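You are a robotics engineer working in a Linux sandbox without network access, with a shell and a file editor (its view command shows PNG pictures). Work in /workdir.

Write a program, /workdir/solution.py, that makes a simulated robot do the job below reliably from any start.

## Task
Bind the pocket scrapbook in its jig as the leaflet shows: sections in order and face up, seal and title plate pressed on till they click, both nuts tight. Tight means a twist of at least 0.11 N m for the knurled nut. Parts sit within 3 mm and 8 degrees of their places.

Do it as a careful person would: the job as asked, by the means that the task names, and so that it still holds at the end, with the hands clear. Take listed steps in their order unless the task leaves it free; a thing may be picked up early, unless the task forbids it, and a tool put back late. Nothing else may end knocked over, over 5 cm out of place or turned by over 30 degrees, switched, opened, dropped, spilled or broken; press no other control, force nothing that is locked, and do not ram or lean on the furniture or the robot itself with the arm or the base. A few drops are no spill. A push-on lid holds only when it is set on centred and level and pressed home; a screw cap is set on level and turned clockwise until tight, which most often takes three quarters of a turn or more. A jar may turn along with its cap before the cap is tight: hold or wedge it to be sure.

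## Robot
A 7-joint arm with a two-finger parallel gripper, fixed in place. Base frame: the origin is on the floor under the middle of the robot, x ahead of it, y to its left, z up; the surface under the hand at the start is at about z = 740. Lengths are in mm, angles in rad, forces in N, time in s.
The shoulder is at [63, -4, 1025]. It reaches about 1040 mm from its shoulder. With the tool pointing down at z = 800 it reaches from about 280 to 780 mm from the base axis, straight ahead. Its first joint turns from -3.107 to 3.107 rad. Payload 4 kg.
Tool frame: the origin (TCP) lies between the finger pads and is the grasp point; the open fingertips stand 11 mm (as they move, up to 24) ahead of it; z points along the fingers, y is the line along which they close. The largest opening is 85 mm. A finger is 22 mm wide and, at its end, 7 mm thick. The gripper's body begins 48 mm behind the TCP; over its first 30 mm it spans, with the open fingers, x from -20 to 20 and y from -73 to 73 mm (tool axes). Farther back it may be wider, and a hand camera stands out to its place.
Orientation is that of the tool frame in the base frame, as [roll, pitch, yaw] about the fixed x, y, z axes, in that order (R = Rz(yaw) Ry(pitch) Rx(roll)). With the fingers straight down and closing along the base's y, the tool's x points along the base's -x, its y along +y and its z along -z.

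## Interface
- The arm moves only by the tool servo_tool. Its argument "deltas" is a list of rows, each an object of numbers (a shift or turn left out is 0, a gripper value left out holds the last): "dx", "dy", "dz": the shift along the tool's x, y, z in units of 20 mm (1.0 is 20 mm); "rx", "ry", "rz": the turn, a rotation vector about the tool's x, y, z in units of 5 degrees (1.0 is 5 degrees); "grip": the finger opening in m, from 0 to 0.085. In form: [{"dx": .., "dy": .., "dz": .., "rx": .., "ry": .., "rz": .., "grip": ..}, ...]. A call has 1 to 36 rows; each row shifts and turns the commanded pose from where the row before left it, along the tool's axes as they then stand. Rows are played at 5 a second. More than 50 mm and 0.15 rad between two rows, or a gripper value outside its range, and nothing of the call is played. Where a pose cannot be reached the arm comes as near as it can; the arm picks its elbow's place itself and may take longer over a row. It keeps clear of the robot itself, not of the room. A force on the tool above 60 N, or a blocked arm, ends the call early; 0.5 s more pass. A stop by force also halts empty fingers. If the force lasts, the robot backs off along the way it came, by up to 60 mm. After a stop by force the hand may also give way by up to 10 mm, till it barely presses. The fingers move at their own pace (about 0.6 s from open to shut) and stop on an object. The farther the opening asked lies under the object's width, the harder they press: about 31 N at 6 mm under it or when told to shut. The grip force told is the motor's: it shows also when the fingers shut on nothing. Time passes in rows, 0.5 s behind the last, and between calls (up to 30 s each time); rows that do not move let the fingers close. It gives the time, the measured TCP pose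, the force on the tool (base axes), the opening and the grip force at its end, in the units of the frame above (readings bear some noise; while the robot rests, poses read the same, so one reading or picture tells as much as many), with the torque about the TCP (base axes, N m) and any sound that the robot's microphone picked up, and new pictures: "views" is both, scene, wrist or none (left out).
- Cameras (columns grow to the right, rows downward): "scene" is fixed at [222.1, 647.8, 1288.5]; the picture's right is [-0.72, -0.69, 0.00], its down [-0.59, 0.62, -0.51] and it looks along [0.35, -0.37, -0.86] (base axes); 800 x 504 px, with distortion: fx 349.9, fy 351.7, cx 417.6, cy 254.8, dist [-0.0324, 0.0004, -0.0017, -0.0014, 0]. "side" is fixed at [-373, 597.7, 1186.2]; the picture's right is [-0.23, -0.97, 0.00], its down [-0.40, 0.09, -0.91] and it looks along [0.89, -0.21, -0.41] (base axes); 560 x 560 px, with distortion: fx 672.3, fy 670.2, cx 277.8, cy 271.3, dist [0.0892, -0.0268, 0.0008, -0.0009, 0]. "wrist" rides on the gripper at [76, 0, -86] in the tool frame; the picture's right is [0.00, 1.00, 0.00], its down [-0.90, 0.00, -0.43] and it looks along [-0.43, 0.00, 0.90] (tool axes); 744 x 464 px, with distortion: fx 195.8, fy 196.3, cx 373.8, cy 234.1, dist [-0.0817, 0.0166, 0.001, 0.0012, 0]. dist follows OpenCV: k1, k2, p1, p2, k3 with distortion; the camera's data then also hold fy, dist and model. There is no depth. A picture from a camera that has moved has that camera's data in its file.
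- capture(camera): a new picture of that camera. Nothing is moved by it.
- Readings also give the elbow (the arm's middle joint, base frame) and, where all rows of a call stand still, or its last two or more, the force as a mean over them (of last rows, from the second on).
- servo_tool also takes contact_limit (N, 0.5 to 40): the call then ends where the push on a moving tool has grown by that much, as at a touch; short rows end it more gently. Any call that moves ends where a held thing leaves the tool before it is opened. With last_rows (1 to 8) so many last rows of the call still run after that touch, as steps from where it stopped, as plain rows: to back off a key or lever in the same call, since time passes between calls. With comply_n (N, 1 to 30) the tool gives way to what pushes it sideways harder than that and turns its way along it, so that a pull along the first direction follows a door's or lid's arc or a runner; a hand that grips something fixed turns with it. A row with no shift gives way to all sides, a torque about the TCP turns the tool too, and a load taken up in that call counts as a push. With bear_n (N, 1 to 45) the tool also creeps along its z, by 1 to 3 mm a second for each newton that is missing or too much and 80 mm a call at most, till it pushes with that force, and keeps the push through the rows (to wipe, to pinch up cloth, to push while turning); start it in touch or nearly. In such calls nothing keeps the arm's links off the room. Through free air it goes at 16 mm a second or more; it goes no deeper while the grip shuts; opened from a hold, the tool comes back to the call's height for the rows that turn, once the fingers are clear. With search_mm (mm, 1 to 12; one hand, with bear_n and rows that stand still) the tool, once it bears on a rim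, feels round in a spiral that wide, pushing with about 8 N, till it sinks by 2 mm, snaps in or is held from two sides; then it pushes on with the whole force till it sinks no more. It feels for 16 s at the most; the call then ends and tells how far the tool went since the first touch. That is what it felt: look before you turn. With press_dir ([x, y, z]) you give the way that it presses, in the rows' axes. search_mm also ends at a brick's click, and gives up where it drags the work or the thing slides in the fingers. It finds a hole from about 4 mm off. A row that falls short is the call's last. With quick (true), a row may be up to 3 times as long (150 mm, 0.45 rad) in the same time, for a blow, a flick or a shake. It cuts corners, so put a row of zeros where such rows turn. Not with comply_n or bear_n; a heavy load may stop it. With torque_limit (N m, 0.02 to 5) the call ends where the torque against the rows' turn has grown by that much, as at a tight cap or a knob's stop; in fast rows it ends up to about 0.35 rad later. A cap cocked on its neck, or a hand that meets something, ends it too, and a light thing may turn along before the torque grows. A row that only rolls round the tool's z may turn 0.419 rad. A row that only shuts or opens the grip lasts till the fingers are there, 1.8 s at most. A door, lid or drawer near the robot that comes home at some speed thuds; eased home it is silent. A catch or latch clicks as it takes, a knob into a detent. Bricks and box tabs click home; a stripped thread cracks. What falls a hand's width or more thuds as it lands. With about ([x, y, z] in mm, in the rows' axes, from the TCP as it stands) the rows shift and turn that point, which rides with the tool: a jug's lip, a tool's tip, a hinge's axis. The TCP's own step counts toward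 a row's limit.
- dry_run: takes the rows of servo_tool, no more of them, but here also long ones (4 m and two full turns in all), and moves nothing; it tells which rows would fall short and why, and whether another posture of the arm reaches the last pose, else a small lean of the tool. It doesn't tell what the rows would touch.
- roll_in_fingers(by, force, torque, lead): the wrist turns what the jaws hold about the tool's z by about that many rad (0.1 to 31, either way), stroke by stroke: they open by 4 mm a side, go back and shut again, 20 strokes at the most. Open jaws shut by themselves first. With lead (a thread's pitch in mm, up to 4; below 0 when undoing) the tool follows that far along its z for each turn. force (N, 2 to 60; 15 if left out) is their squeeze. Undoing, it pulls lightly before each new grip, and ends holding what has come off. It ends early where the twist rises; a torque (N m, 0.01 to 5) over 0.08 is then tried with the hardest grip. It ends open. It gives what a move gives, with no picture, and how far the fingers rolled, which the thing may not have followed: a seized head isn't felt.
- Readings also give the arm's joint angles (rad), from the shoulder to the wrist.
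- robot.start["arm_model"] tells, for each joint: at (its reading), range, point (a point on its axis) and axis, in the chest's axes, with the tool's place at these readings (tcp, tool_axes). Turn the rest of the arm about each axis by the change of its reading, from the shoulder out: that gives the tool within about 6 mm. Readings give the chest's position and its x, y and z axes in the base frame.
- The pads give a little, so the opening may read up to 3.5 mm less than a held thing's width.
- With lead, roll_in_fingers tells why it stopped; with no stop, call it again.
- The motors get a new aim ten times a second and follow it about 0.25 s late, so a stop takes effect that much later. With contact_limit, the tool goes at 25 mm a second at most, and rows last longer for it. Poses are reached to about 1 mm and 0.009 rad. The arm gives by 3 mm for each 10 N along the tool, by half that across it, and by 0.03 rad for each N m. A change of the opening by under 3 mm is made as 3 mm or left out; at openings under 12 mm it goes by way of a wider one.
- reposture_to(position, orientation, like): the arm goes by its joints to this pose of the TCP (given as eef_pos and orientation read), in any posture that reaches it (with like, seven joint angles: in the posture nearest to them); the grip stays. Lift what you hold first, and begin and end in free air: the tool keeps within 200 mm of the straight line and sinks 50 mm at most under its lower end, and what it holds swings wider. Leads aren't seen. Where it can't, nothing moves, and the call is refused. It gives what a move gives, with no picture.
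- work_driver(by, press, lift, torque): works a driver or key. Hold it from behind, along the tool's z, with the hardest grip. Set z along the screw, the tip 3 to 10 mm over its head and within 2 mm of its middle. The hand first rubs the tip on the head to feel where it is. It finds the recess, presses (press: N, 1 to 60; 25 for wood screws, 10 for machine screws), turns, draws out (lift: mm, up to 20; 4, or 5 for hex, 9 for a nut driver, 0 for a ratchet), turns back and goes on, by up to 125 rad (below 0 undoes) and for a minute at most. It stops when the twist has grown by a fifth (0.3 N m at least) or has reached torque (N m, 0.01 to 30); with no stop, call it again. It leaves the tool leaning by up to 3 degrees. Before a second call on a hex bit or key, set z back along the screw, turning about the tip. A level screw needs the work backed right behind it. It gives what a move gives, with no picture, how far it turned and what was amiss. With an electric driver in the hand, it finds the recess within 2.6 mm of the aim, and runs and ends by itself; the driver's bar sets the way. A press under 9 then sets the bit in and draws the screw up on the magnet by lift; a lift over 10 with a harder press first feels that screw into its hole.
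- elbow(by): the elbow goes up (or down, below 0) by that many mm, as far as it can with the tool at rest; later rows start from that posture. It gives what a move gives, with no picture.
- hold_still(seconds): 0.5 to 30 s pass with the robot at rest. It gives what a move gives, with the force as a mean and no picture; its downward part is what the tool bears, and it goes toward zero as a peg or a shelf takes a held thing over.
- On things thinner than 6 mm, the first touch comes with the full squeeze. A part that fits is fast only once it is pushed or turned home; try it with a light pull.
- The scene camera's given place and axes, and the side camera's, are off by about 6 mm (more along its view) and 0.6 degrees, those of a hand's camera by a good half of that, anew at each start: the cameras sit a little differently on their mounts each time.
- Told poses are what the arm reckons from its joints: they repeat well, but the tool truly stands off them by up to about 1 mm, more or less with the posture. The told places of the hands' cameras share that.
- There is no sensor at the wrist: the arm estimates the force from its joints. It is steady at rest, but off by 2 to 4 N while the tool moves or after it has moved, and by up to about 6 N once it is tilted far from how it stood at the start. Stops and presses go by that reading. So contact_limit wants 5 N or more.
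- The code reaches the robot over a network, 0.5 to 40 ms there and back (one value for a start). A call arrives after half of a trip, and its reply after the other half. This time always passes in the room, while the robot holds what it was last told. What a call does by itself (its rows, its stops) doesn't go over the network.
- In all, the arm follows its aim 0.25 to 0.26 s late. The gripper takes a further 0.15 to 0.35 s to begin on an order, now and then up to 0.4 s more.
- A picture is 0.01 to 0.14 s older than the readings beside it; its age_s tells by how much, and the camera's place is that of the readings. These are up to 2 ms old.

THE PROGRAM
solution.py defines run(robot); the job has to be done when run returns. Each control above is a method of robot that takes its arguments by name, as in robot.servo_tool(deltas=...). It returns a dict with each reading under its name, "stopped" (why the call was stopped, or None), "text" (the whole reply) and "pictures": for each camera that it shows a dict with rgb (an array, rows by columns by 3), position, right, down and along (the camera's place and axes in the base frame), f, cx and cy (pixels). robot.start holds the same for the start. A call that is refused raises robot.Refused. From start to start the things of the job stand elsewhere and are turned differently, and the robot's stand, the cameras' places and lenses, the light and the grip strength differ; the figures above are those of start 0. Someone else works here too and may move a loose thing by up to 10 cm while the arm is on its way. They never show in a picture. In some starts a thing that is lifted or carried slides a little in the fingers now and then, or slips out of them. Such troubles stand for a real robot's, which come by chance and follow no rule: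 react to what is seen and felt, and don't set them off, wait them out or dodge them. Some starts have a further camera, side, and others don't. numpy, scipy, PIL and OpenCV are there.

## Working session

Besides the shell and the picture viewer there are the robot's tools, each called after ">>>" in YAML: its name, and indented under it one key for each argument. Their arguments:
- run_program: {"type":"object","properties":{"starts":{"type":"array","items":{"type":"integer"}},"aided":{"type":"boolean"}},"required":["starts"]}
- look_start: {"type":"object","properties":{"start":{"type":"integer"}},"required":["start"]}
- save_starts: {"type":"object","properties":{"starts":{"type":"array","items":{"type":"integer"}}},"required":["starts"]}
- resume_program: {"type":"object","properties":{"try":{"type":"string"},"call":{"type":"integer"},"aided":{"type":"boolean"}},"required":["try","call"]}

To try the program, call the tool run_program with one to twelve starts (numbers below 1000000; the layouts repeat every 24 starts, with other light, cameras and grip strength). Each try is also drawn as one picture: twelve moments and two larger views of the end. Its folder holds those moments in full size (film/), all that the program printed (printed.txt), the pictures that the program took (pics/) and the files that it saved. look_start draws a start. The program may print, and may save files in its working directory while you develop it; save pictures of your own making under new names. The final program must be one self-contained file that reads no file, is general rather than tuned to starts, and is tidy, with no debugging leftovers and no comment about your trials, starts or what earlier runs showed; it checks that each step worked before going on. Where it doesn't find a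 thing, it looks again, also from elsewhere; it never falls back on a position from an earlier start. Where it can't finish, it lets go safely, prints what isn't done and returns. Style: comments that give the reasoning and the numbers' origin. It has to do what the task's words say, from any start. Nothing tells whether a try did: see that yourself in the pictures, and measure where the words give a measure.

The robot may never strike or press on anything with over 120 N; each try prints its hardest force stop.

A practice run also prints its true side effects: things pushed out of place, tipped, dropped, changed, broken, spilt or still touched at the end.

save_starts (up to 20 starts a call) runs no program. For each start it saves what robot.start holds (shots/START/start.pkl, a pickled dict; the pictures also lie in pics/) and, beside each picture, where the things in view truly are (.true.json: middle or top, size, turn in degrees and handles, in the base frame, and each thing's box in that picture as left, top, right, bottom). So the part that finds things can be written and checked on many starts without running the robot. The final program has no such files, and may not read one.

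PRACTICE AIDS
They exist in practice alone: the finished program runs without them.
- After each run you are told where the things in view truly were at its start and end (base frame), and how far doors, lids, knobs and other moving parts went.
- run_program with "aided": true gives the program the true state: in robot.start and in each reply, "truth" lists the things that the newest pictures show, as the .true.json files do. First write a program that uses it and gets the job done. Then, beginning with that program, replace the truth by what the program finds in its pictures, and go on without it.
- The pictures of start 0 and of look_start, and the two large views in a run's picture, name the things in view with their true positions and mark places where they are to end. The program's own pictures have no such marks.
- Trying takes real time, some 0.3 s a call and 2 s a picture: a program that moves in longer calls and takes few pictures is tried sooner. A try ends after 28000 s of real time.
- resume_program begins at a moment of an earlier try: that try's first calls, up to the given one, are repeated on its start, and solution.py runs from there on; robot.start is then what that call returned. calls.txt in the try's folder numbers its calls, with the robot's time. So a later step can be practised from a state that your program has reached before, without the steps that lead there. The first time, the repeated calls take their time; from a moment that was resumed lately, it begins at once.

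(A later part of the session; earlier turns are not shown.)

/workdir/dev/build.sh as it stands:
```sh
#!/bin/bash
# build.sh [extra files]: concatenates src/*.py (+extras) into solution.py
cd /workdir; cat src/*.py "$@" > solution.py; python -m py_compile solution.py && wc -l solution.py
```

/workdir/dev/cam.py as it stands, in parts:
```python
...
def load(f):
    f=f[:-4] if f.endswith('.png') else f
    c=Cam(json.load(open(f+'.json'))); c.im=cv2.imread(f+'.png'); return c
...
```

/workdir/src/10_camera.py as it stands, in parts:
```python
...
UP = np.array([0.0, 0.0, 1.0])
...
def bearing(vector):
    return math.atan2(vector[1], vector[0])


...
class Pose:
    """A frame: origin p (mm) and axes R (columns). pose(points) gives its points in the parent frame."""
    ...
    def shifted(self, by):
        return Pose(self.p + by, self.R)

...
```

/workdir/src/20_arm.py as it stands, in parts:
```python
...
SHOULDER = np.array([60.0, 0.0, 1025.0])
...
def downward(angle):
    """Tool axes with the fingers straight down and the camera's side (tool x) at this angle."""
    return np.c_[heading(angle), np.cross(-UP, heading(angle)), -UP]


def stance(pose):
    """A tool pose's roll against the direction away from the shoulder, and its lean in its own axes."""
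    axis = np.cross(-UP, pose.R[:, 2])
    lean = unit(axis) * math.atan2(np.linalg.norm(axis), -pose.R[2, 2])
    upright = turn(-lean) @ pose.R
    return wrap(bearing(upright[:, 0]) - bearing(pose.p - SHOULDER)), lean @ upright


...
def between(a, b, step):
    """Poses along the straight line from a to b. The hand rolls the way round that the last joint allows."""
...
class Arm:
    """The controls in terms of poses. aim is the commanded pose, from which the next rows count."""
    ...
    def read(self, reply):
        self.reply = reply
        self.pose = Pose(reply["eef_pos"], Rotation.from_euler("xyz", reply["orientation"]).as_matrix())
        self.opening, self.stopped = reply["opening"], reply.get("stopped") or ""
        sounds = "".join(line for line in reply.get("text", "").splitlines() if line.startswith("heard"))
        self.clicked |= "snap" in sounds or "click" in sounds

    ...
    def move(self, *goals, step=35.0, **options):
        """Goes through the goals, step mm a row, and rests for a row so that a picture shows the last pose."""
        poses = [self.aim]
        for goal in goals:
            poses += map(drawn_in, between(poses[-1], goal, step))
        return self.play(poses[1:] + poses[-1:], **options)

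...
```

```bash
cd /workdir/runs/024_start102 && python - <<'E'
import json,glob,numpy as np
for f in sorted(glob.glob('v0*.json'))[:18]:
    d=json.load(open(f)); print(f,np.round(d['eef'],1),np.round(np.degrees(d['ori']),1),d['opening'])
E
sed -n 18,48p calls.txt | tr '\n' ';'; ls; head -c 600 printed.txt
```

```text
v000_find_jig.json [ 448.3   29.8 1063.9] [ 180.    0. -180.] 85.2
v001_find_jig.json [439.  295.9 989.3] [ 1.798e+02 -1.000e-01  1.168e+02] 0.0
v002_calibrate.json [439.5 296.5 988.7] [179.8  -0.2 116.8] 0.0
v003_calibrate.json [440.3 297.1 988.6] [ 1.798e+02 -1.000e-01  1.163e+02] 0.0
v004_calibrate.json [440.4 297.2 987.5] [ 1.798e+02 -1.000e-01  1.158e+02] 0.0
v005_calibrate.json [441.6 298.6 987.7] [179.3  -0.3 114.3] 0.0
v006_calibrate.json [441.4 300.6 984.5] [179.2  -0.7 110.5] 70.0
v007_calibrate.json [440.7 301.5 983.5] [179.2  -0.8 110.6] 70.0
v008_find.json [400.1 305.6 975.4] [178.9  -1.  107.8] 0.0
v009_close_in.json [389.9 307.  969.7] [178.9  -1.1 100.1] 85.2
v010_close_in.json [385.1 307.5 965.2] [178.8  -1.5  95.3] 85.2
v011_close_in.json [352.4 309.  932.7] [179.1  -3.4  74.8] 85.2
v012_close_in.json [347.9 309.9 929.1] [179.1  -3.5  78.4] 85.2
v013_close_in.json [328.4 311.2 910.7] [178.9  -4.8  96.1] 85.2
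v014_close_in.json [328.4 311.2 910.8] [178.9  -4.7  94.6] 85.2
v015_close_in.json [322.  312.8 903.7] [178.5  -5.6  98.7] 85.2
v016_close_in.json [321.7 313.2 903.6] [178.3  -5.9  97.5] 85.2
v017_close_in.json [315.2 312.6 898.1] [178.2  -6.7  90.1] 85.2
18 20.0 s capture;19 27.4 s servo_tool;20 27.4 s capture;21 28.8 s servo_tool;22 28.8 s capture;23 29.6 s servo_tool;24 30.3 s servo_tool;25 31.0 s servo_tool;26 31.7 s servo_tool;27 32.4 s servo_tool;28 33.1 s servo_tool;29 33.8 s servo_tool;30 34.7 s servo_tool;31 35.6 s servo_tool;32 36.7 s servo_tool;33 36.7 s capture;34 38.2 s servo_tool;35 38.2 s capture;36 39.0 s servo_tool;37 39.7 s servo_tool;38 40.4 s servo_tool;39 41.1 s servo_tool;40 41.8 s servo_tool;41 42.5 s servo_tool;42 43.2 s servo_tool;43 43.9 s servo_tool;44 45.0 s servo_tool;45 46.1 s servo_tool;46 46.8 s servo_tool;47 47.8 s servo_tool;48 47.8 s capture;calls.txt
data.jsonl
film
film.png
log.txt
pics
printed.txt
solution.py
v000_find_jig.json
v000_find_jig.png
v001_find_jig.json
v001_find_jig.png
v002_calibrate.json
v002_calibrate.png
v003_calibrate.json
v003_calibrate.png
v004_calibrate.json
v004_calibrate.png
v005_calibrate.json
v005_calibrate.png
v006_calibrate.json
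v006_calibrate.png
v007_calibrate.json
v007_calibrate.png
v008_find.json
v008_find.png
v009_close_in.json
v009_close_in.png
v010_close_in.json
v010_close_in.png
v011_close_in.json
v011_close_in.png
v012_close_in.json
v012_close_in.png
v013_close_in.json
v013_close_in.png
v014_close_in.json
v014_close_in.png
v015_close_in.json
v015_close_in.png
v016_close_in.json
v016_close_in.png
v017_close_in.json
v017_close_in.png
v018_close_in.json
v018_close_in.png
v019_close_in.json
v019_close_in.png
v020_close_in.json
v020_close_in.png
v021_close_in.json
v021_close_in.png
v022_close_in.json
v022_close_in.png
v023_close_in.json
v023_close_in.png
v024_close_in.json
v024_close_in.png
v025_close_in.json
v025_close_in.png
v026_close_in.json
v026_close_in.png
v027_close_in.json
v027_close_in.png
v028_close_in.json
v028_close_in.png
v029_close_in.json
v029_close_in.png
v030_close_in.json
v030_close_in.png
v031_close_in.json
v031_close_in.png
v032_close_in.json
v032_close_in.png
v033_close_in.json
v033_close_in.png
v034_close_in.json
v034_close_in.png
v035_close_in.json
v035_close_in.png
v036_close_in.json
v036_close_in.png
v037_look_closely.json
v037_look_closely.png
v038_close_in.json
v038_close_in.png
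v039_close_in.json
v039_close_in.png
v040_close_in.json
v040_close_in.png
v041_close_in.json
v041_close_in.png
v042_close_in.json
v042_close_in.png
v043_close_in.json
v043_close_in.png
v044_check_hold.json
v044_check_hold.png
v045_close_in.json
v045_close_in.png
v046_close_in.json
v046_close_in.png
v047_close_in.json
v047_close_in.png
v048_close_in.json
v048_close_in.png
v049_close_in.json
v049_close_in.png
v050_close_in.json
v050_close_in.png
v051_close_in.json
v051_close_in.png
v052_close_in.json
v052_close_in.png
v053_close_in.json
v053_close_in.png
v054_close_in.json
v054_close_in.png
v055_close_in.json
v055_close_in.png
v056_close_in.json
v056_close_in.png
v057_close_in.json
v057_close_in.png
v058_close_in.json
v058_close_in.png
v059_close_in.json
v059_close_in.png
v060_close_in.json
v060_close_in.png
v061_close_in.json
v061_close_in.png
v062_close_in.json
v062_close_in.png
v063_close_in.json
v063_close_in.png
v064_close_in.json
v064_close_in.png
v065_close_in.json
v065_close_in.png
v066_close_in.json
v066_close_in.png
v067_close_in.json
v067_close_in.png
v068_close_in.json
v068_close_in.png
v069_close_in.json
v069_close_in.png
v070_close_in.json
v070_close_in.png
v071_close_in.json
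v071_close_in.png
v072_close_in.json
v072_close_in.png
v073_close_in.json
v073_close_in.png
v074_close_in.json
v074_close_in.png
v075_close_in.json
v075_close_in.png
v076_close_in.json
v076_close_in.png
v077_check_hold.json
v077_check_hold.png
v078_close_in.json
v078_close_in.png
v079_close_in.json
v079_close_in.png
v080_close_in.json
v080_close_in.png
v081_close_in.json
v081_close_in.png
v082_close_in.json
v082_close_in.png
v083_close_in.json
v083_close_in.png
v084_close_in.json
v084_close_in.png
v085_look_closely.json
v085_look_closely.png
v086_close_in.json
v086_close_in.png
v087_look_closely.json
v087_look_closely.png
v088_close_in.json
v088_close_in.png
v089_close_in.json
v089_close_in.png
v090_close_in.json
v090_close_in.png
v091_look_closely.json
v091_look_closely.png
v092_find.json
v092_find.png
v093_find.json
v093_find.png
v094_close_in.json
v094_close_in.png
v095_close_in.json
v095_close_in.png
v096_close_in.json
v096_close_in.png
v097_close_in.json
v097_close_in.png
v098_close_in.json
v098_close_in.png
v099_close_in.json
v099_close_in.png
v100_close_in.json
v100_close_in.png
v101_close_in.json
v101_close_in.png
v102_close_in.json
v102_close_in.png
v103_close_in.json
v103_close_in.png
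v104_close_in.json
v104_close_in.png
v105_close_in.json
v105_close_in.png
v106_close_in.json
v106_close_in.png
v107_close_in.json
v107_close_in.png
v108_close_in.json
v108_close_in.png
v109_close_in.json
v109_close_in.png
Stopped, as the fingers don't get round the back cover. Not done: back cover, telling the sections apart, road map section, marbled section, ledger section, bus ticket section, postage section, music section, blue patterned section, moth section, dictionary section, shell section, front cover, title plate, seal, brass strip, first nut, tightening the first nut, second nut, tightening the second nut.
```

View /workdir/runs/024_start102/film.png

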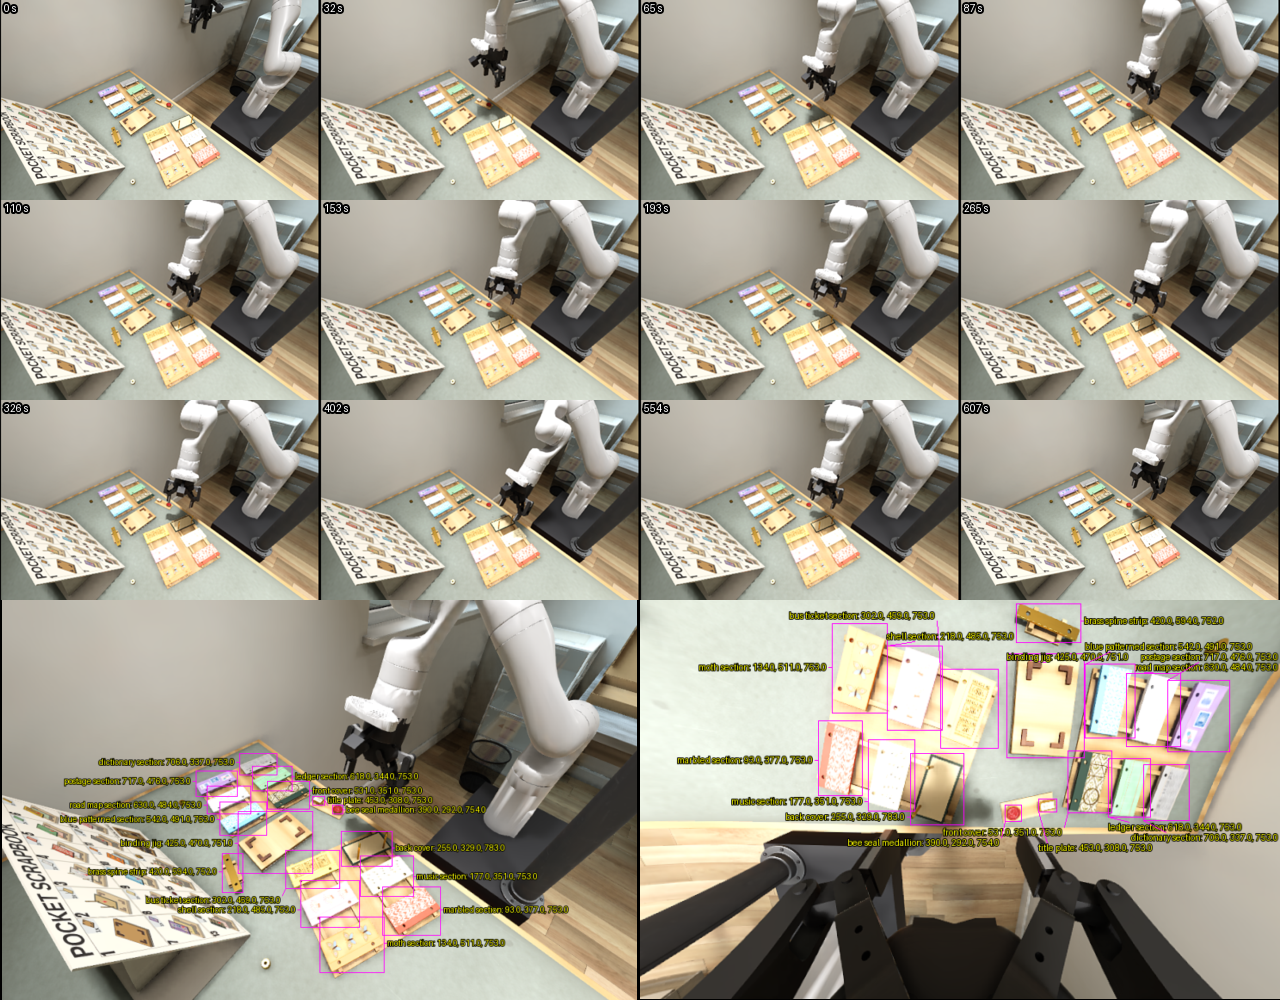

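```bash
cd /workdir && head -12 runs/024_start102/calls.txt && cat > /tmp/t102.py <<'E'


def run(robot):
    print(robot.start['text'])
    arm=Arm(robot)
    print(robot.start['arm_model'] if 'arm_model' in robot.start else None)
    goal=Pose((425,470,863),downward(1.0))
    poses=between(arm.aim,goal,35)
    rows=arm.rows(poses)
    print(robot.dry_run(deltas=rows)['text'])
    print(robot.servo_tool(deltas=rows)['text'])
E
bash dev/build.sh /tmp/t102.py
```

```text
1 0.1 s capture
2 3.2 s servo_tool
3 9.8 s servo_tool
4 9.8 s capture
5 12.3 s servo_tool
6 12.3 s capture
7 13.2 s servo_tool
8 13.2 s capture
9 14.2 s servo_tool
10 14.2 s capture
11 15.1 s servo_tool
12 15.1 s capture
1998 solution.py
```

>>> resume_program:
  try: "024_start102"
  call: 3

```text
start 102: the program ran to its end; ended at 10 s after 2 calls; force stops 0; side effects: none; picture: runs/025_start102/film.png
truly, at the start (base frame, mm): binding jig middle [425.0, 470.0, 751.0], turned 0.0 degrees; back cover middle [261.0, 325.0, 783.0], turned -17.0 degrees; road map section middle [630.0, 484.0, 753.0], turned -7.0 degrees; marbled section middle [93.0, 377.0, 753.0], turned -16.0 degrees; ledger section middle [618.0, 344.0, 753.0], turned -3.0 degrees; bus ticket section middle [302.0, 459.0, 753.0], turned -18.0 degrees; postage section middle [717.0, 476.0, 753.0], turned -7.0 degrees; music section middle [177.0, 351.0, 753.0], turned -16.0 degrees; blue patterned section middle [542.0, 491.0, 753.0], turned -3.0 degrees; moth section middle [134.0, 511.0, 753.0], turned -18.0 degrees; dictionary section middle [706.0, 337.0, 753.0], turned -7.0 degrees; shell section middle [218.0, 485.0, 753.0], turned -16.0 degrees; front cover middle [531.0, 351.0, 753.0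], turned -5.0 degrees; brass spine strip middle [420.0, 594.0, 752.0], turned 76.0 degrees; bee seal medallion middle [390.0, 292.0, 754.0], turned 14.0 degrees; title plate middle [453.0, 308.0, 753.0], turned 14.0 degrees
truly, at the end (base frame, mm): binding jig middle [425.0, 470.0, 751.0], turned 0.0 degrees; back cover middle [261.0, 325.0, 783.0], turned -17.0 degrees; road map section middle [630.0, 484.0, 753.0], turned -7.0 degrees; marbled section middle [93.0, 377.0, 753.0], turned -16.0 degrees; ledger section middle [618.0, 344.0, 753.0], turned -3.0 degrees; bus ticket section middle [302.0, 459.0, 753.0], turned -18.0 degrees; postage section middle [717.0, 476.0, 753.0], turned -7.0 degrees; music section middle [177.0, 351.0, 753.0], turned -16.0 degrees; blue patterned section middle [542.0, 491.0, 753.0], turned -3.0 degrees; moth section middle [134.0, 511.0, 753.0], turned -18.0 degrees; dictionary section middle [706.0, 337.0, 753.0], turned -7.0 degrees; shell section middle [218.0, 485.0, 753.0], turned -16.0 degrees; front cover middle [531.0, 351.0, 753.0], turned -5.0 degrees; brass spine strip middle [420.0, 594.0, 752.0], turned 76.0 degrees; bee seal medallion middle [390.0, 292.0, 754.0], turned 14.0 degrees; title plate middle [453.0, 308.0, 753.0], turned 14.0 degrees
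time_s: 9.8
eef_pos: [438.7, 296.0, 989.4]
orientation: [3.138, -0.002, 2.038]
force: [2.3, -1.6, 1.0]
ft_torque: [0.36, 0.56, 0.1]
opening: 0.0
grip_force: 21.7
joint angles: [3.058, -0.915, 1.607, 1.489, 0.915, 1.59, 0.639]
elbow: [389.0, -15.1, 1287.1]
out of reach, approached as far as the arm can: row 11 (row 11: joint 1 at its end (1 is at the shoulder); short by 27.0 mm and 0.105 rad)
joints allow a turn about the tool's z of: [3.665, -2.443]
chest position: [-0.0, -0.0, 1024.7]
chest axes: [[1.0, 0.0, 0.0], [0.0, 1.0, 0.0], [0.0, 0.0, 1.0]]
{'at': [2.25305, -0.71471, 1.41703, 1.60867, 0.70668, 1.64218, 2.31832], 'range': [[-3.05433, 3.05433], [-2.19911, 2.19911], [-3.05433, 3.05433], [0.03491, 2.53073], [-3.05433, 3.05433], [-2.04204, 2.04204], [-3.05433, 3.05433]], 'point': [[60.0, 0.0, -128.4], [64.2, 3.4, 0.0], [156.1, -99.6, 158.9], [239.2, -203.5, 321.9], [376.8, -48.0, 341.0], [448.4, 29.7, 348.6], [448.4, 29.8, 181.2]], 'axis': [[0.0, 0.0, 1.0], [-0.7761, -0.6306, 0.0], [-0.4133, 0.5087, -0.7553], [-0.5896, 0.4827, 0.6476], [-0.6778, -0.7317, -0.0718], [-0.7336, 0.6796, -0.0001], [-0.0003, -0.0002, 1.0]], 'slides': [False, False, False, False, False, False, False], 'tcp': [448.4, 29.9, 39.1], 'tool_axes': [[-1.0, -0.0003, -0.0003], [-0.0003, 1.0, 0.0002], [0.0003, 0.0002, -1.0]]}
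would fall short: row 1, 2, 3, 4, 5, 6, 7, 8, 9 (row 1: joint 1 at its end (1 is at the shoulder); short by 23.0 mm and 0.105 rad; another posture of the arm reaches the last pose)
time_s: 10.4
eef_pos: [439.4, 296.5, 988.3]
orientation: [3.138, -0.002, 2.03]
force: [2.2, -1.1, 0.6]
ft_torque: [0.25, 0.57, 0.13]
opening: 0.0
grip_force: 21.5
joint angles: [3.061, -0.942, 1.571, 1.487, 0.946, 1.616, 0.607]
elbow: [397.1, -15.1, 1277.0]
out of reach, approached as far as the arm can: row 1 (row 1: joint 1 at its end (1 is at the shoulder); short by 23.0 mm and 0.105 rad)
joints allow a turn about the tool's z of: [3.665, -2.443]
chest position: [-0.0, -0.0, 1024.7]
chest axes: [[1.0, 0.0, 0.0], [0.0, 1.0, 0.0], [0.0, 0.0, 1.0]]
```

```bash
cd /workdir && python - <<'E'
import pickle,glob,numpy as np
for s in sorted(int(p.split('/')[1]) for p in glob.glob('shots/*/start.pkl')):
    d=pickle.load(open(f'shots/{s}/start.pkl','rb'))
    print(s,s%24,np.round(d['joint angles'],2),d['eef_pos'],d['elbow'],np.round(d['orientation'],2), np.round(d['arm_model']['point'][1],0))
print([k for k in d])
E
ls dev; grep -l "joint\|ik" dev/*.py
```

```text
0 0 [ 0.6   0.32 -0.17  1.69  0.06  1.14  2.36] [369.3, 275.5, 983.6] [172.1, 68.9, 1424.8] [-3.14  0.    3.14] [63. -4.  0.]
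1 1 [ 1.1   0.46 -0.    1.38  0.    1.3   2.04] [280.7, 437.6, 1008.5] [150.0, 164.0, 1402.0] [-3.14  0.    3.14] [65. -2.  0.]
2 2 [ 0.93  0.32 -0.02  1.65  0.01  1.18  2.19] [307.1, 341.6, 993.5] [144.0, 102.1, 1424.1] [-3.14 -0.   -3.14] [64. -3.  0.]
3 3 [-1.45  0.34  0.01  1.41 -0.    1.39 -1.68] [110.6, -446.3, 1056.5] [71.0, -139.0, 1422.1] [-3.14  0.    3.14] [55. -1.  0.]
4 4 [ 0.1   0.39  0.78  1.35 -0.27  1.5  -2.48] [477.1, -179.3, 1078.8] [224.9, 9.1, 1412.0] [-3.14  0.   -3.14] [60. -5.  0.]
5 5 [-0.59  0.42 -1.13  1.51  0.38  1.46  2.59] [454.0, 70.8, 1069.6] [191.8, -99.0, 1412.1] [-3.14  0.    3.14] [57. -4.  0.]
6 6 [ 1.02  0.28 -0.02  1.43  0.    1.43  2.09] [274.1, 369.3, 1076.0] [125.0, 96.8, 1429.1] [-3.14 -0.    3.14] [65. -3.  0.]
7 7 [1.17 0.33 0.   1.52 0.   1.29 1.97] [232.1, 403.9, 1026.8] [119.0, 123.9, 1422.9] [3.14 0.   3.14] [65. -2.  0.]
8 8 [ 1.23  0.31  0.    1.45 -0.    1.38  1.92] [206.6, 410.7, 1056.5] [108.1, 118.2, 1426.1] [ 3.14  0.   -3.14] [65. -2.  0.]
9 9 [ 1.36  0.28 -0.72  1.6   0.19  1.34  1.04] [-70.1, 369.5, 1048.1] [90.9, 109.8, 1429.9] [-3.14  0.    3.14] [65. -1.  0.]
10 10 [-0.    0.5  -0.68  1.16  0.31  1.58  2.53] [513.2, 178.5, 1089.8] [259.0, -7.1, 1395.1] [-3.14  0.    3.14] [60. -5.  0.]
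11 11 [ 1.39  0.12 -0.01  1.61  0.    1.41  1.74] [120.8, 356.5, 1082.0] [75.2, 48.9, 1442.1] [-3.14  0.   -3.14] [65. -1.  0.]
12 12 [ 1.16  0.38 -0.    1.57  0.    1.19  1.98] [236.7, 411.5, 988.9] [127.0, 141.1, 1416.3] [-3.14  0.   -3.14] [65. -2.  0.]
13 13 [-0.4   0.68 -0.99  1.42  0.57  1.35  2.52] [542.7, 74.8, 980.5] [295.0, -108.0, 1356.9] [-3.14  0.    3.14] [58. -5.  0.]
14 14 [-0.94  0.29  0.01  1.55 -0.    1.31 -2.19] [307.1, -341.6, 1037.7] [125.9, -98.9, 1428.2] [ 3.14 -0.   -3.14] [56. -3.  0.]
15 15 [ 0.27  0.47 -0.41  1.24  0.18  1.47  2.48] [486.5, 242.0, 1060.3] [244.1, 45.1, 1401.0] [-3.14  0.    3.14] [61. -5.  0.]
16 16 [ 0.96  0.38 -0.09  1.59  0.04  1.18  2.08] [289.0, 379.1, 986.1] [153.0, 123.1, 1415.9] [-3.14  0.    3.14] [64. -3.  0.]
17 17 [ 1.21  0.32 -0.01  1.51  0.    1.31  1.92] [209.2, 410.4, 1033.3] [112.1, 121.9, 1424.2] [3.14 0.   3.14] [65. -2.  0.]
18 18 [ 1.09  0.3  -0.01  1.64  0.    1.21  2.04] [249.2, 372.3, 1005.1] [122.0, 107.0, 1427.2] [3.14 0.   3.14] [65. -2.  0.]
19 19 [-0.85  0.87 -1.65  1.52  0.87  1.66  2.41] [491.4, -34.9, 1025.9] [260.1, -246.1, 1301.0] [3.14 0.   3.14] [56. -4.  0.]
20 20 [-0.27  0.34 -0.76  1.63  0.25  1.26  2.6 ] [445.1, 116.7, 1019.4] [191.1, -43.0, 1422.8] [-3.14  0.    3.14] [59. -5.  0.]
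21 21 [ 1.57  0.36 -0.02  1.42  0.    1.36  1.56] [54.4, 456.6, 1044.7] [65.9, 149.0, 1417.9] [3.14 0.   3.14] [65.  0.  0.]
22 22 [ 1.21  0.34 -0.07  1.54  0.02  1.26  1.86] [193.3, 417.2, 1017.7] [115.0, 128.1, 1422.0] [ 3.14  0.   -3.14] [65. -2.  0.]
23 23 [-0.29  0.36 -0.78  1.66  0.26  1.23  2.6 ] [446.2, 112.5, 1008.4] [196.1, -48.1, 1420.1] [ 3.14  0.   -3.14] [58. -5.  0.]
24 0 [ 1.23  0.32 -0.03  1.52  0.01  1.3   1.88] [197.6, 415.1, 1030.1] [109.9, 125.1, 1424.2] [3.14 0.   3.14] [65. -2.  0.]
25 1 [ 1.14  0.39 -0.    1.39  0.    1.37  1.99] [251.8, 426.0, 1041.2] [131.2, 142.9, 1413.8] [-3.14  0.    3.14] [65. -2.  0.]
26 2 [ 0.04  0.27 -0.56  1.47  0.14  1.44  2.54] [422.3, 181.2, 1081.9] [170.2, -1.1, 1431.2] [3.14 0.   3.14] [60. -5.  0.]
48 0 [ 1.31  0.22 -0.    1.57  0.    1.35  1.83] [160.0, 386.5, 1056.2] [89.0, 88.0, 1435.0] [ 3.14  0.   -3.14] [65. -1.  0.]
49 1 [ 2.28 -0.74  1.53  1.44  0.75  1.69  2.48] [496.7, -11.4, 1071.7] [251.0, -205.1, 1339.1] [3.14 0.   3.14] [64.  4.  0.]
['stopped', 'text', 'time_s', 'eef_pos', 'orientation', 'force', 'ft_torque', 'opening', 'grip_force', 'joint angles', 'elbow', 'chest position', 'chest axes', 'pictures', 'arm_model']
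boards.pkl
build.sh
cache
cam.py
det.pkl
det2_back.pkl
det2_board.pkl
det2_nut.pkl
det2_plate.pkl
det2_seal.pkl
det2_strip.pkl
det_back.pkl
det_board.pkl
det_nut.pkl
det_plate.pkl
det_seal.pkl
det_strip.pkl
e1.py
e2.py
e3.py
e4.py
e5.py
e6.py
e7.py
e8.py
e9.py
ex.py
feat.npz
feat.py
feats.pkl
g1.py
lib.py
log.py
mont.py
mosaic.py
mounts.json
nuts.json
patches.pkl
sb.sh
t1.py
t10.py
t11.py
t12.py
t13.py
t14.py
t15.py
t16.py
t17.py
t18.py
t19.py
t2.py
t20.py
t21.py
t22.py
t23.py
t24.py
t25.py
t26.py
t27.py
t28.py
t29.py
t3.py
t30.py
t31.py
t32.py
t4.py
t40.py
t41.py
t42.py
t43.py
t44.py
t45.py
t46.py
t47.py
t48.py
t5.py
t50.py
t51.py
t52.py
t53.py
t54.py
t55.py
t56.py
t57.py
t58.py
t6.py
t7.py
t8.py
t9.py
train.py
truth.py
xdev.py
xlib.py
dev/log.py
dev/xdev.py
```

```bash
cd /workdir && cat > /tmp/t102.py <<'E'


def run(robot):
    print(robot.start['text'])
    arm=Arm(robot)
    p=arm.pose.shifted(80*UP)
    arm.move(p)
    print(arm.reply['text'])
    b=bearing(p.p-SHOULDER)
    r=robot.reposture_to(position=list(arm.pose.p),orientation=list(arm.reply['orientation']),like=[b,0.3,0,1.5,0,1.3,stance(p)[0]])
    print(r['text'])
E
bash dev/build.sh /tmp/t102.py
```

```text
1998 solution.py
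```

>>> resume_program:
  try: "024_start98"
  call: 237

```text
start 98: the program crashed; ended at 361 s after 2 calls; force stops 0; side effects: tj purple is still touched; picture: runs/026_start98/film.png
truly, at the start (base frame, mm): binding jig middle [425.0, 470.0, 751.0], turned 0.0 degrees; back cover middle [272.0, 334.0, 783.0], turned 172.0 degrees; road map section middle [628.0, 544.0, 753.0], turned 14.0 degrees; marbled section middle [71.0, 354.0, 753.0], turned -7.0 degrees; ledger section middle [667.0, 410.0, 753.0], turned 18.0 degrees; bus ticket section middle [265.0, 468.0, 753.0], turned -9.0 degrees; postage section middle [713.0, 569.0, 753.0], turned 14.0 degrees; music section middle [158.0, 342.0, 753.0], turned -7.0 degrees; blue patterned section middle [544.0, 520.0, 753.0], turned 18.0 degrees; moth section middle [90.0, 492.0, 753.0], turned -9.0 degrees; dictionary section middle [752.0, 434.0, 753.0], turned 14.0 degrees; shell section middle [177.0, 480.0, 753.0], turned -7.0 degrees; front cover middle [582.0, 386.0, 753.0], turned 16.0 degrees; brass spine strip middle [392.0, 591.0, 752.0], turned 102.0 degrees; bee seal medallion middle [396.0, 309.0, 754.0], turned -13.0 degrees; title plate middle [459.0, 295.0, 753.0], turned -13.0 degrees
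truly, at the end (base frame, mm): binding jig middle [425.0, 470.0, 751.0], turned 0.0 degrees; back cover middle [425.0, 470.0, 790.0], turned 0.0 degrees; road map section middle [425.0, 469.0, 763.0], turned 0.0 degrees; marbled section middle [425.0, 470.0, 768.0], turned 0.0 degrees; ledger section middle [425.0, 470.0, 772.0], turned 0.0 degrees; bus ticket section middle [425.0, 470.0, 777.0], turned 0.0 degrees; postage section middle [459.0, 335.0, 857.0], turned 0.0 degrees; music section middle [158.0, 342.0, 753.0], turned -7.0 degrees; blue patterned section middle [544.0, 521.0, 753.0], turned 18.0 degrees; moth section middle [90.0, 492.0, 753.0], turned -9.0 degrees; dictionary section middle [752.0, 434.0, 753.0], turned 14.0 degrees; shell section middle [177.0, 480.0, 753.0], turned -7.0 degrees; front cover middle [582.0, 386.0, 753.0], turned 16.0 degrees; brass spine strip middle [392.0, 591.0, 752.0], turned 102.0 degrees; bee seal medallion middle [396.0, 309.0, 754.0], turned -13.0 degrees; title plate middle [459.0, 295.0, 753.0], turned -13.0 degrees
time_s: 359.8
eef_pos: [460.2, 335.6, 790.5]
orientation: [3.14, -0.002, 1.555]
force: [-1.0, 2.0, -1.6]
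ft_torque: [-0.31, 0.03, 0.09]
opening: 54.0
grip_force: 26.1
joint angles: [0.105, 1.588, -1.796, 1.539, -1.543, -1.794, 3.058]
elbow: [480.1, 31.0, 1024.1]
out of reach, approached as far as the arm can: row 3 (row 3: joint 7 at its end (1 is at the shoulder); short by 23.0 mm and 0.0 rad)
joints allow a turn about the tool's z of: [6.109, 0.0]
chest position: [-0.1, 0.2, 1024.9]
chest axes: [[1.0, 0.0, 0.0], [0.0, 1.0, 0.0], [0.0, 0.0, 1.0]]
time_s: 361.1
eef_pos: [459.9, 335.6, 870.4]
orientation: [3.14, -0.002, 1.555]
force: [1.6, 1.1, -1.7]
ft_torque: [-0.25, 0.31, 0.07]
opening: 54.0
grip_force: 26.3
joint angles: [0.162, 1.545, -2.005, 1.471, -1.552, -2.005, 3.061]
elbow: [477.0, 53.9, 1040.9]
joints allow a turn about the tool's z of: [6.109, 0.0]
chest position: [-0.1, 0.2, 1024.9]
chest axes: [[1.0, 0.0, 0.0], [0.0, 1.0, 0.0], [0.0, 0.0, 1.0]]
Traceback (most recent call last):
  File "solution.py", line 1997, in run
    r=robot.reposture_to(position=list(arm.pose.p),orientation=list(arm.reply['orientation']),like=[b,0.3,0,1.5,0,1.3,stance(p)[0]])
Refused: it found no way there; nothing moved
```

```bash
cd /workdir && cat > /tmp/t102.py <<'E'


def run(robot):
    def show(r): print({k:r.get(k) for k in ('time_s','eef_pos','orientation','joint angles','elbow','stopped')},[l for l in r['text'].splitlines() if 'elbow' in l or 'reach' in l][1:])
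    show(robot.start)
    arm=Arm(robot)
    for k in range(2):
        try: r=robot.elbow(by=500); show(r); arm.read(r); arm.aim=arm.pose
        except robot.Refused as e: print('refused',e)
    p=arm.pose
    b=bearing(p.p-SHOULDER)
    try:
        r=robot.reposture_to(position=list(p.p),orientation=list(Rotation.from_matrix(downward(b)).as_euler('xyz')),like=[b,0.3,0,1.5,0,1.3,0]); show(r); print(r['text'])
    except robot.Refused as e: print('refused',e)
E
bash dev/build.sh /tmp/t102.py
```

```text
2001 solution.py
```

>>> resume_program:
  try: "024_start98"
  call: 237

```text
start 98: the program ran to its end; ended at 360 s after 3 calls; force stops 0; side effects: tj purple is still touched; picture: runs/027_start98/film.png
truly, at the start (base frame, mm): binding jig middle [425.0, 470.0, 751.0], turned 0.0 degrees; back cover middle [272.0, 334.0, 783.0], turned 172.0 degrees; road map section middle [628.0, 544.0, 753.0], turned 14.0 degrees; marbled section middle [71.0, 354.0, 753.0], turned -7.0 degrees; ledger section middle [667.0, 410.0, 753.0], turned 18.0 degrees; bus ticket section middle [265.0, 468.0, 753.0], turned -9.0 degrees; postage section middle [713.0, 569.0, 753.0], turned 14.0 degrees; music section middle [158.0, 342.0, 753.0], turned -7.0 degrees; blue patterned section middle [544.0, 520.0, 753.0], turned 18.0 degrees; moth section middle [90.0, 492.0, 753.0], turned -9.0 degrees; dictionary section middle [752.0, 434.0, 753.0], turned 14.0 degrees; shell section middle [177.0, 480.0, 753.0], turned -7.0 degrees; front cover middle [582.0, 386.0, 753.0], turned 16.0 degrees; brass spine strip middle [392.0, 591.0, 752.0], turned 102.0 degrees; bee seal medallion middle [396.0, 309.0, 754.0], turned -13.0 degrees; title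 plate middle [459.0, 295.0, 753.0], turned -13.0 degrees
truly, at the end (base frame, mm): binding jig middle [425.0, 470.0, 751.0], turned 0.0 degrees; back cover middle [425.0, 470.0, 790.0], turned 0.0 degrees; road map section middle [425.0, 469.0, 763.0], turned 0.0 degrees; marbled section middle [425.0, 470.0, 768.0], turned 0.0 degrees; ledger section middle [425.0, 470.0, 772.0], turned 0.0 degrees; bus ticket section middle [425.0, 470.0, 777.0], turned 0.0 degrees; postage section middle [459.0, 335.0, 777.0], turned 0.0 degrees; music section middle [158.0, 342.0, 753.0], turned -7.0 degrees; blue patterned section middle [544.0, 521.0, 753.0], turned 18.0 degrees; moth section middle [90.0, 492.0, 753.0], turned -9.0 degrees; dictionary section middle [752.0, 434.0, 753.0], turned 14.0 degrees; shell section middle [177.0, 480.0, 753.0], turned -7.0 degrees; front cover middle [582.0, 386.0, 753.0], turned 16.0 degrees; brass spine strip middle [392.0, 591.0, 752.0], turned 102.0 degrees; bee seal medallion middle [396.0, 309.0, 754.0], turned -13.0 degrees; title plate middle [459.0, 295.0, 753.0], turned -13.0 degrees
{'time_s': 359.8, 'eef_pos': [460.2, 335.6, 790.5], 'orientation': [3.14, -0.002, 1.555], 'joint angles': [0.105, 1.588, -1.796, 1.539, -1.543, -1.794, 3.058], 'elbow': [480.1, 31.0, 1024.1], 'stopped': None} ['out of reach, approached as far as the arm can: row 3 (row 3: joint 7 at its end (1 is at the shoulder); short by 23.0 mm and 0.0 rad)']
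refused 500 is not a number from -400 to 400
refused 500 is not a number from -400 to 400
refused it found no way there; nothing moved
```

>>> resume_program:
  try: "024_start102"
  call: 1

```text
start 102: the program ran to its end; ended at 7 s after 3 calls; force stops 0; side effects: none; picture: runs/028_start102/film.png
truly, at the start (base frame, mm): binding jig middle [425.0, 470.0, 751.0], turned 0.0 degrees; back cover middle [261.0, 325.0, 783.0], turned -17.0 degrees; road map section middle [630.0, 484.0, 753.0], turned -7.0 degrees; marbled section middle [93.0, 377.0, 753.0], turned -16.0 degrees; ledger section middle [618.0, 344.0, 753.0], turned -3.0 degrees; bus ticket section middle [302.0, 459.0, 753.0], turned -18.0 degrees; postage section middle [717.0, 476.0, 753.0], turned -7.0 degrees; music section middle [177.0, 351.0, 753.0], turned -16.0 degrees; blue patterned section middle [542.0, 491.0, 753.0], turned -3.0 degrees; moth section middle [134.0, 511.0, 753.0], turned -18.0 degrees; dictionary section middle [706.0, 337.0, 753.0], turned -7.0 degrees; shell section middle [218.0, 485.0, 753.0], turned -16.0 degrees; front cover middle [531.0, 351.0, 753.0], turned -5.0 degrees; brass spine strip middle [420.0, 594.0, 752.0], turned 76.0 degrees; bee seal medallion middle [390.0, 292.0, 754.0], turned 14.0 degrees; title plate middle [453.0, 308.0, 753.0], turned 14.0 degrees
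truly, at the end (base frame, mm): binding jig middle [425.0, 470.0, 751.0], turned 0.0 degrees; back cover middle [261.0, 325.0, 783.0], turned -17.0 degrees; road map section middle [630.0, 484.0, 753.0], turned -7.0 degrees; marbled section middle [93.0, 377.0, 753.0], turned -16.0 degrees; ledger section middle [618.0, 344.0, 753.0], turned -3.0 degrees; bus ticket section middle [302.0, 459.0, 753.0], turned -18.0 degrees; postage section middle [717.0, 476.0, 753.0], turned -7.0 degrees; music section middle [177.0, 351.0, 753.0], turned -16.0 degrees; blue patterned section middle [542.0, 491.0, 753.0], turned -3.0 degrees; moth section middle [134.0, 511.0, 753.0], turned -18.0 degrees; dictionary section middle [706.0, 337.0, 753.0], turned -7.0 degrees; shell section middle [218.0, 485.0, 753.0], turned -16.0 degrees; front cover middle [531.0, 351.0, 753.0], turned -5.0 degrees; brass spine strip middle [420.0, 594.0, 752.0], turned 76.0 degrees; bee seal medallion middle [390.0, 292.0, 754.0], turned 14.0 degrees; title plate middle [453.0, 308.0, 753.0], turned 14.0 degrees
{'time_s': 0.1, 'eef_pos': [448.4, 29.7, 1063.9], 'orientation': [3.141, 0.0, -3.141], 'joint angles': [2.253, -0.714, 1.417, 1.609, 0.707, 1.642, 2.318], 'elbow': [239.0, -204.0, 1347.0], 'stopped': None} []
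refused 500 is not a number from -400 to 400
refused 500 is not a number from -400 to 400
{'time_s': 7.5, 'eef_pos': [448.7, 29.9, 1064.3], 'orientation': [3.142, 0.0, 0.077], 'joint angles': [0.082, 0.195, 0.01, 1.58, -0.002, 1.367, 0.007], 'elbow': [141.9, 0.9, 1437.9], 'stopped': None} []
time_s: 7.5
eef_pos: [448.7, 29.9, 1064.3]
orientation: [3.142, 0.0, 0.077]
force: [1.7, -0.6, 1.3]
ft_torque: [0.2, 0.32, 0.11]
opening: 85.2
grip_force: 0.1
joint angles: [0.082, 0.195, 0.01, 1.58, -0.002, 1.367, 0.007]
elbow: [141.9, 0.9, 1437.9]
chest position: [-0.0, -0.0, 1024.7]
chest axes: [[1.0, 0.0, 0.0], [0.0, 1.0, 0.0], [0.0, 0.0, 1.0]]
```

```bash
cd /workdir && sed -i 's/by=500/by=400/' /tmp/t102.py && bash dev/build.sh /tmp/t102.py
```

```text
2001 solution.py
```

>>> resume_program:
  try: "024_start98"
  call: 237

```text
start 98: the program ran to its end; ended at 362 s after 3 calls; force stops 0; side effects: tj purple is still touched; picture: runs/029_start98/film.png
truly, at the start (base frame, mm): binding jig middle [425.0, 470.0, 751.0], turned 0.0 degrees; back cover middle [272.0, 334.0, 783.0], turned 172.0 degrees; road map section middle [628.0, 544.0, 753.0], turned 14.0 degrees; marbled section middle [71.0, 354.0, 753.0], turned -7.0 degrees; ledger section middle [667.0, 410.0, 753.0], turned 18.0 degrees; bus ticket section middle [265.0, 468.0, 753.0], turned -9.0 degrees; postage section middle [713.0, 569.0, 753.0], turned 14.0 degrees; music section middle [158.0, 342.0, 753.0], turned -7.0 degrees; blue patterned section middle [544.0, 520.0, 753.0], turned 18.0 degrees; moth section middle [90.0, 492.0, 753.0], turned -9.0 degrees; dictionary section middle [752.0, 434.0, 753.0], turned 14.0 degrees; shell section middle [177.0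, 480.0, 753.0], turned -7.0 degrees; front cover middle [582.0, 386.0, 753.0], turned 16.0 degrees; brass spine strip middle [392.0, 591.0, 752.0], turned 102.0 degrees; bee seal medallion middle [396.0, 309.0, 754.0], turned -13.0 degrees; title plate middle [459.0, 295.0, 753.0], turned -13.0 degrees
truly, at the end (base frame, mm): binding jig middle [425.0, 470.0, 751.0], turned 0.0 degrees; back cover middle [425.0, 470.0, 790.0], turned 0.0 degrees; road map section middle [425.0, 469.0, 763.0], turned 0.0 degrees; marbled section middle [425.0, 470.0, 768.0], turned 0.0 degrees; ledger section middle [425.0, 470.0, 772.0], turned 0.0 degrees; bus ticket section middle [425.0, 470.0, 777.0], turned 0.0 degrees; postage section middle [459.0, 335.0, 777.0], turned 0.0 degrees; music section middle [158.0, 342.0, 753.0], turned -7.0 degrees; blue patterned section middle [544.0, 521.0, 753.0], turned 18.0 degrees; moth section middle [90.0, 492.0, 753.0], turned -9.0 degrees; dictionary section middle [752.0, 434.0, 753.0], turned 14.0 degrees; shell section middle [177.0, 480.0, 753.0], turned -7.0 degrees; front cover middle [582.0, 386.0, 753.0], turned 16.0 degrees; brass spine strip middle [392.0, 591.0, 752.0], turned 102.0 degrees; bee seal medallion middle [396.0, 309.0, 754.0], turned -13.0 degrees; title plate middle [459.0, 295.0, 753.0], turned -13.0 degrees
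{'time_s': 359.8, 'eef_pos': [460.2, 335.6, 790.5], 'orientation': [3.14, -0.002, 1.555], 'joint angles': [0.105, 1.588, -1.796, 1.539, -1.543, -1.794, 3.058], 'elbow': [480.1, 31.0, 1024.1], 'stopped': None} ['out of reach, approached as far as the arm can: row 3 (row 3: joint 7 at its end (1 is at the shoulder); short by 23.0 mm and 0.0 rad)']
{'time_s': 360.7, 'eef_pos': [460.3, 335.6, 790.6], 'orientation': [3.14, -0.002, 1.555], 'joint angles': [0.099, 1.571, -1.773, 1.539, -1.562, -1.77, 3.058], 'elbow': [480.0, 28.8, 1031.0], 'stopped': None} ['out of reach, approached as far as the arm can: row 1']
{'time_s': 361.5, 'eef_pos': [460.2, 335.6, 790.5], 'orientation': [3.14, -0.002, 1.555], 'joint angles': [0.099, 1.571, -1.773, 1.539, -1.562, -1.772, 3.058], 'elbow': [480.0, 28.8, 1031.0], 'stopped': None} ['out of reach, approached as far as the arm can: row 1']
refused it found no way there; nothing moved
```

>>> resume_program:
  try: "024_start98"
  call: 219

```text
start 98: the program ran to its end; ended at 332 s after 3 calls; force stops 0; side effects: tj rest r is still touched; tj purple is still touched; picture: runs/030_start98/film.png
truly, at the start (base frame, mm): binding jig middle [425.0, 470.0, 751.0], turned 0.0 degrees; back cover middle [272.0, 334.0, 783.0], turned 172.0 degrees; road map section middle [628.0, 544.0, 753.0], turned 14.0 degrees; marbled section middle [71.0, 354.0, 753.0], turned -7.0 degrees; ledger section middle [667.0, 410.0, 753.0], turned 18.0 degrees; bus ticket section middle [265.0, 468.0, 753.0], turned -9.0 degrees; postage section middle [713.0, 569.0, 753.0], turned 14.0 degrees; music section middle [158.0, 342.0, 753.0], turned -7.0 degrees; blue patterned section middle [544.0, 520.0, 753.0], turned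 18.0 degrees; moth section middle [90.0, 492.0, 753.0], turned -9.0 degrees; dictionary section middle [752.0, 434.0, 753.0], turned 14.0 degrees; shell section middle [177.0, 480.0, 753.0], turned -7.0 degrees; front cover middle [582.0, 386.0, 753.0], turned 16.0 degrees; brass spine strip middle [392.0, 591.0, 752.0], turned 102.0 degrees; bee seal medallion middle [396.0, 309.0, 754.0], turned -13.0 degrees; title plate middle [459.0, 295.0, 753.0], turned -13.0 degrees
truly, at the end (base frame, mm): binding jig middle [425.0, 470.0, 751.0], turned 0.0 degrees; back cover middle [425.0, 470.0, 790.0], turned 0.0 degrees; road map section middle [425.0, 469.0, 763.0], turned 0.0 degrees; marbled section middle [425.0, 470.0, 768.0], turned 0.0 degrees; ledger section middle [425.0, 470.0, 772.0], turned 0.0 degrees; bus ticket section middle [425.0, 470.0, 777.0], turned 0.0 degrees; postage section middle [669.0, 556.0, 753.0], turned 14.0 degrees; music section middle [158.0, 342.0, 753.0], turned -7.0 degrees; blue patterned section middle [544.0, 521.0, 753.0], turned 18.0 degrees; moth section middle [90.0, 492.0, 753.0], turned -9.0 degrees; dictionary section middle [752.0, 434.0, 753.0], turned 14.0 degrees; shell section middle [177.0, 480.0, 753.0], turned -7.0 degrees; front cover middle [582.0, 386.0, 753.0], turned 16.0 degrees; brass spine strip middle [392.0, 591.0, 752.0], turned 102.0 degrees; bee seal medallion middle [396.0, 309.0, 754.0], turned -13.0 degrees; title plate middle [459.0, 295.0, 753.0], turned -13.0 degrees
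{'time_s': 329.2, 'eef_pos': [673.2, 537.0, 767.4], 'orientation': [3.077, -0.874, 1.808], 'joint angles': [0.319, 1.534, -0.737, 0.414, -0.15, 1.056, 1.55], 'elbow': [460.9, 125.0, 1044.0], 'stopped': None} []
{'time_s': 330.8, 'eef_pos': [673.2, 536.6, 767.6], 'orientation': [3.075, -0.874, 1.81], 'joint angles': [0.36, 1.496, -0.424, 0.424, -0.492, 1.08, 1.632], 'elbow': [455.1, 142.1, 1059.0], 'stopped': None} ['out of reach, approached as far as the arm can: row 1']
{'time_s': 332.1, 'eef_pos': [673.0, 536.7, 767.7], 'orientation': [3.075, -0.874, 1.81], 'joint angles': [0.393, 1.478, -0.223, 0.428, -0.71, 1.108, 1.677], 'elbow': [449.0, 155.0, 1065.1], 'stopped': None} ['out of reach, approached as far as the arm can: row 1']
refused it found no way there; nothing moved
```

```bash
cd /workdir/runs && grep -h "tracks" 024_start*/log.txt | cut -c1-120; grep -m12 -A0 -E "grasp|SET ASIDE" 024_start97/log.txt | cut -c1-200 | head -5; grep -m16 -E "grasp|SET ASIDE" 024_start99/log.txt | cut -c1-200
```

```text
[119 c75 v33]    tracks 15 bare 36 false [('(-291.8,32.3,760.1 y170.2 t1.7)', 0.56, 24), ('(328.3,31.5,753.9 y176.2 t2.3
[124 c72 v32]    tracks 15 bare 0 false [('(-47.7,-163.0,753.7 y-92.2 t1.0)', 0.56, 22), ('(289.4,15.1,750.5 y171.4 t3.2
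[122 c74 v33]    tracks 17 bare 36 false [('(-308.5,21.1,761.6 y177.8 t1.4)', 0.57, 24), ('(-257.1,48.4,748.7 y175.5 t3.
[126 c83 v35]    tracks 15 bare 24 false [('(-325.6,-12.8,760.0 y177.4 t1.6)', 0.55, 26), ('(-274.6,14.1,747.1 y176.5 t3
[124 c78 v33]    tracks 15 bare 47 false [('(-293.0,27.9,761.8 y174.2 t1.6)', 0.57, 21), ('(173.6,32.2,753.2 y-175.9 t4.
[138 c87 v35]    tracks 15 bare 5 false [('(-338.3,-8.3,759.2 y172.6 t1.1)', 0.54, 23), ('(-282.8,14.9,754.2 y170.1 t1.5
[222 c149 v50]    tracks 17 bare 42 false [('(287.5,15.9,750.9 y166.3 t3.3)', 0.57, 26), ('(312.8,-24.9,754.1 y166.6 t1.
[45 c23 v11]  grasp back cover (-126.8,-110.7,753.5 y67.8 t6.2) side 0 lean [0. 0.] roll 12 doubt 2.9 w 0.1
--
[132 c83 v35]  grasp road map section (208.8,32.7,755.9 y-0.5 t0.0) side 90 lean [ 0. 15.] roll 48 doubt 5.2 w 3.44
--
[145 c92 v36]  SET ASIDE at (208.8,32.7,755.4 y-0.5 t0.0)
[48 c23 v11]  grasp back cover (-373.5,-18.6,749.6 y-138.0 t11.5) side 180 lean [ -0. -25.] roll -72 doubt 2.6 w 0.1
[61 c32 v12]  SET ASIDE at (-373.5,-18.6,749.6 y-138.0 t11.5)
[66 c37 v14]  grasp back cover (-373.7,-18.7,749.5 y-138.2 t11.6) side 180 lean [ -0. -25.] roll -72 doubt 2.6 w 0.1
[79 c46 v15]  SET ASIDE at (-373.7,-18.7,749.5 y-138.2 t11.6)
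[83 c51 v17]  grasp back cover (-374.2,-19.2,749.8 y-138.4 t11.6) side 180 lean [ -0. -25.] roll -72 doubt 2.6 w 0.1
[96 c60 v18]  SET ASIDE at (-374.2,-19.2,749.8 y-138.4 t11.6)
[103 c66 v20]  grasp back cover (-374.3,-19.1,749.4 y-137.8 t11.3) side 180 lean [ -0. -25.] roll -71 doubt 2.4 w 0.1
[116 c75 v21]  SET ASIDE at (-374.3,-19.1,749.4 y-137.8 t11.3)
[121 c80 v23]  grasp back cover (-374.4,-19.2,749.7 y-137.9 t11.5) side 180 lean [ -0. -25.] roll -71 doubt 2.4 w 0.1
[134 c89 v24]  SET ASIDE at (-374.4,-19.2,749.7 y-137.9 t11.5)
[141 c96 v27]  grasp back cover (-374.6,-19.5,746.5 y-137.4 t2.4) side 180 lean [-0. -6.] roll -71 doubt 2.4 w 0.1
[229 c154 v52]  grasp road map section (234.3,28.0,756.1 y-13.5 t0.1) side 90 lean [0. 0.] roll 17 doubt 3.6 w 3.36
[258 c177 v60]  grasp marbled section (-288.1,-49.8,755.6 y5.0 t0.0) side 90 lean [ 0. -0.] roll -13 doubt 6.6 w 2.0
[302 c210 v71]  grasp ledger section (206.1,-109.7,756.0 y-9.5 t2.6) side 90 lean [ 3. -0.] roll 25 doubt 10.2 w 3.24
[331 c235 v79]  grasp bus ticket section (-123.2,102.6,755.7 y3.2 t0.0) side 90 lean [-0.  0.] roll 3 doubt 6.8 w 2.95
[366 c261 v87]  grasp postage section (320.6,9.9,755.5 y-13.5 t0.0) side 90 lean [0. 3.] roll 24 doubt 5.4 w 3.83
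```

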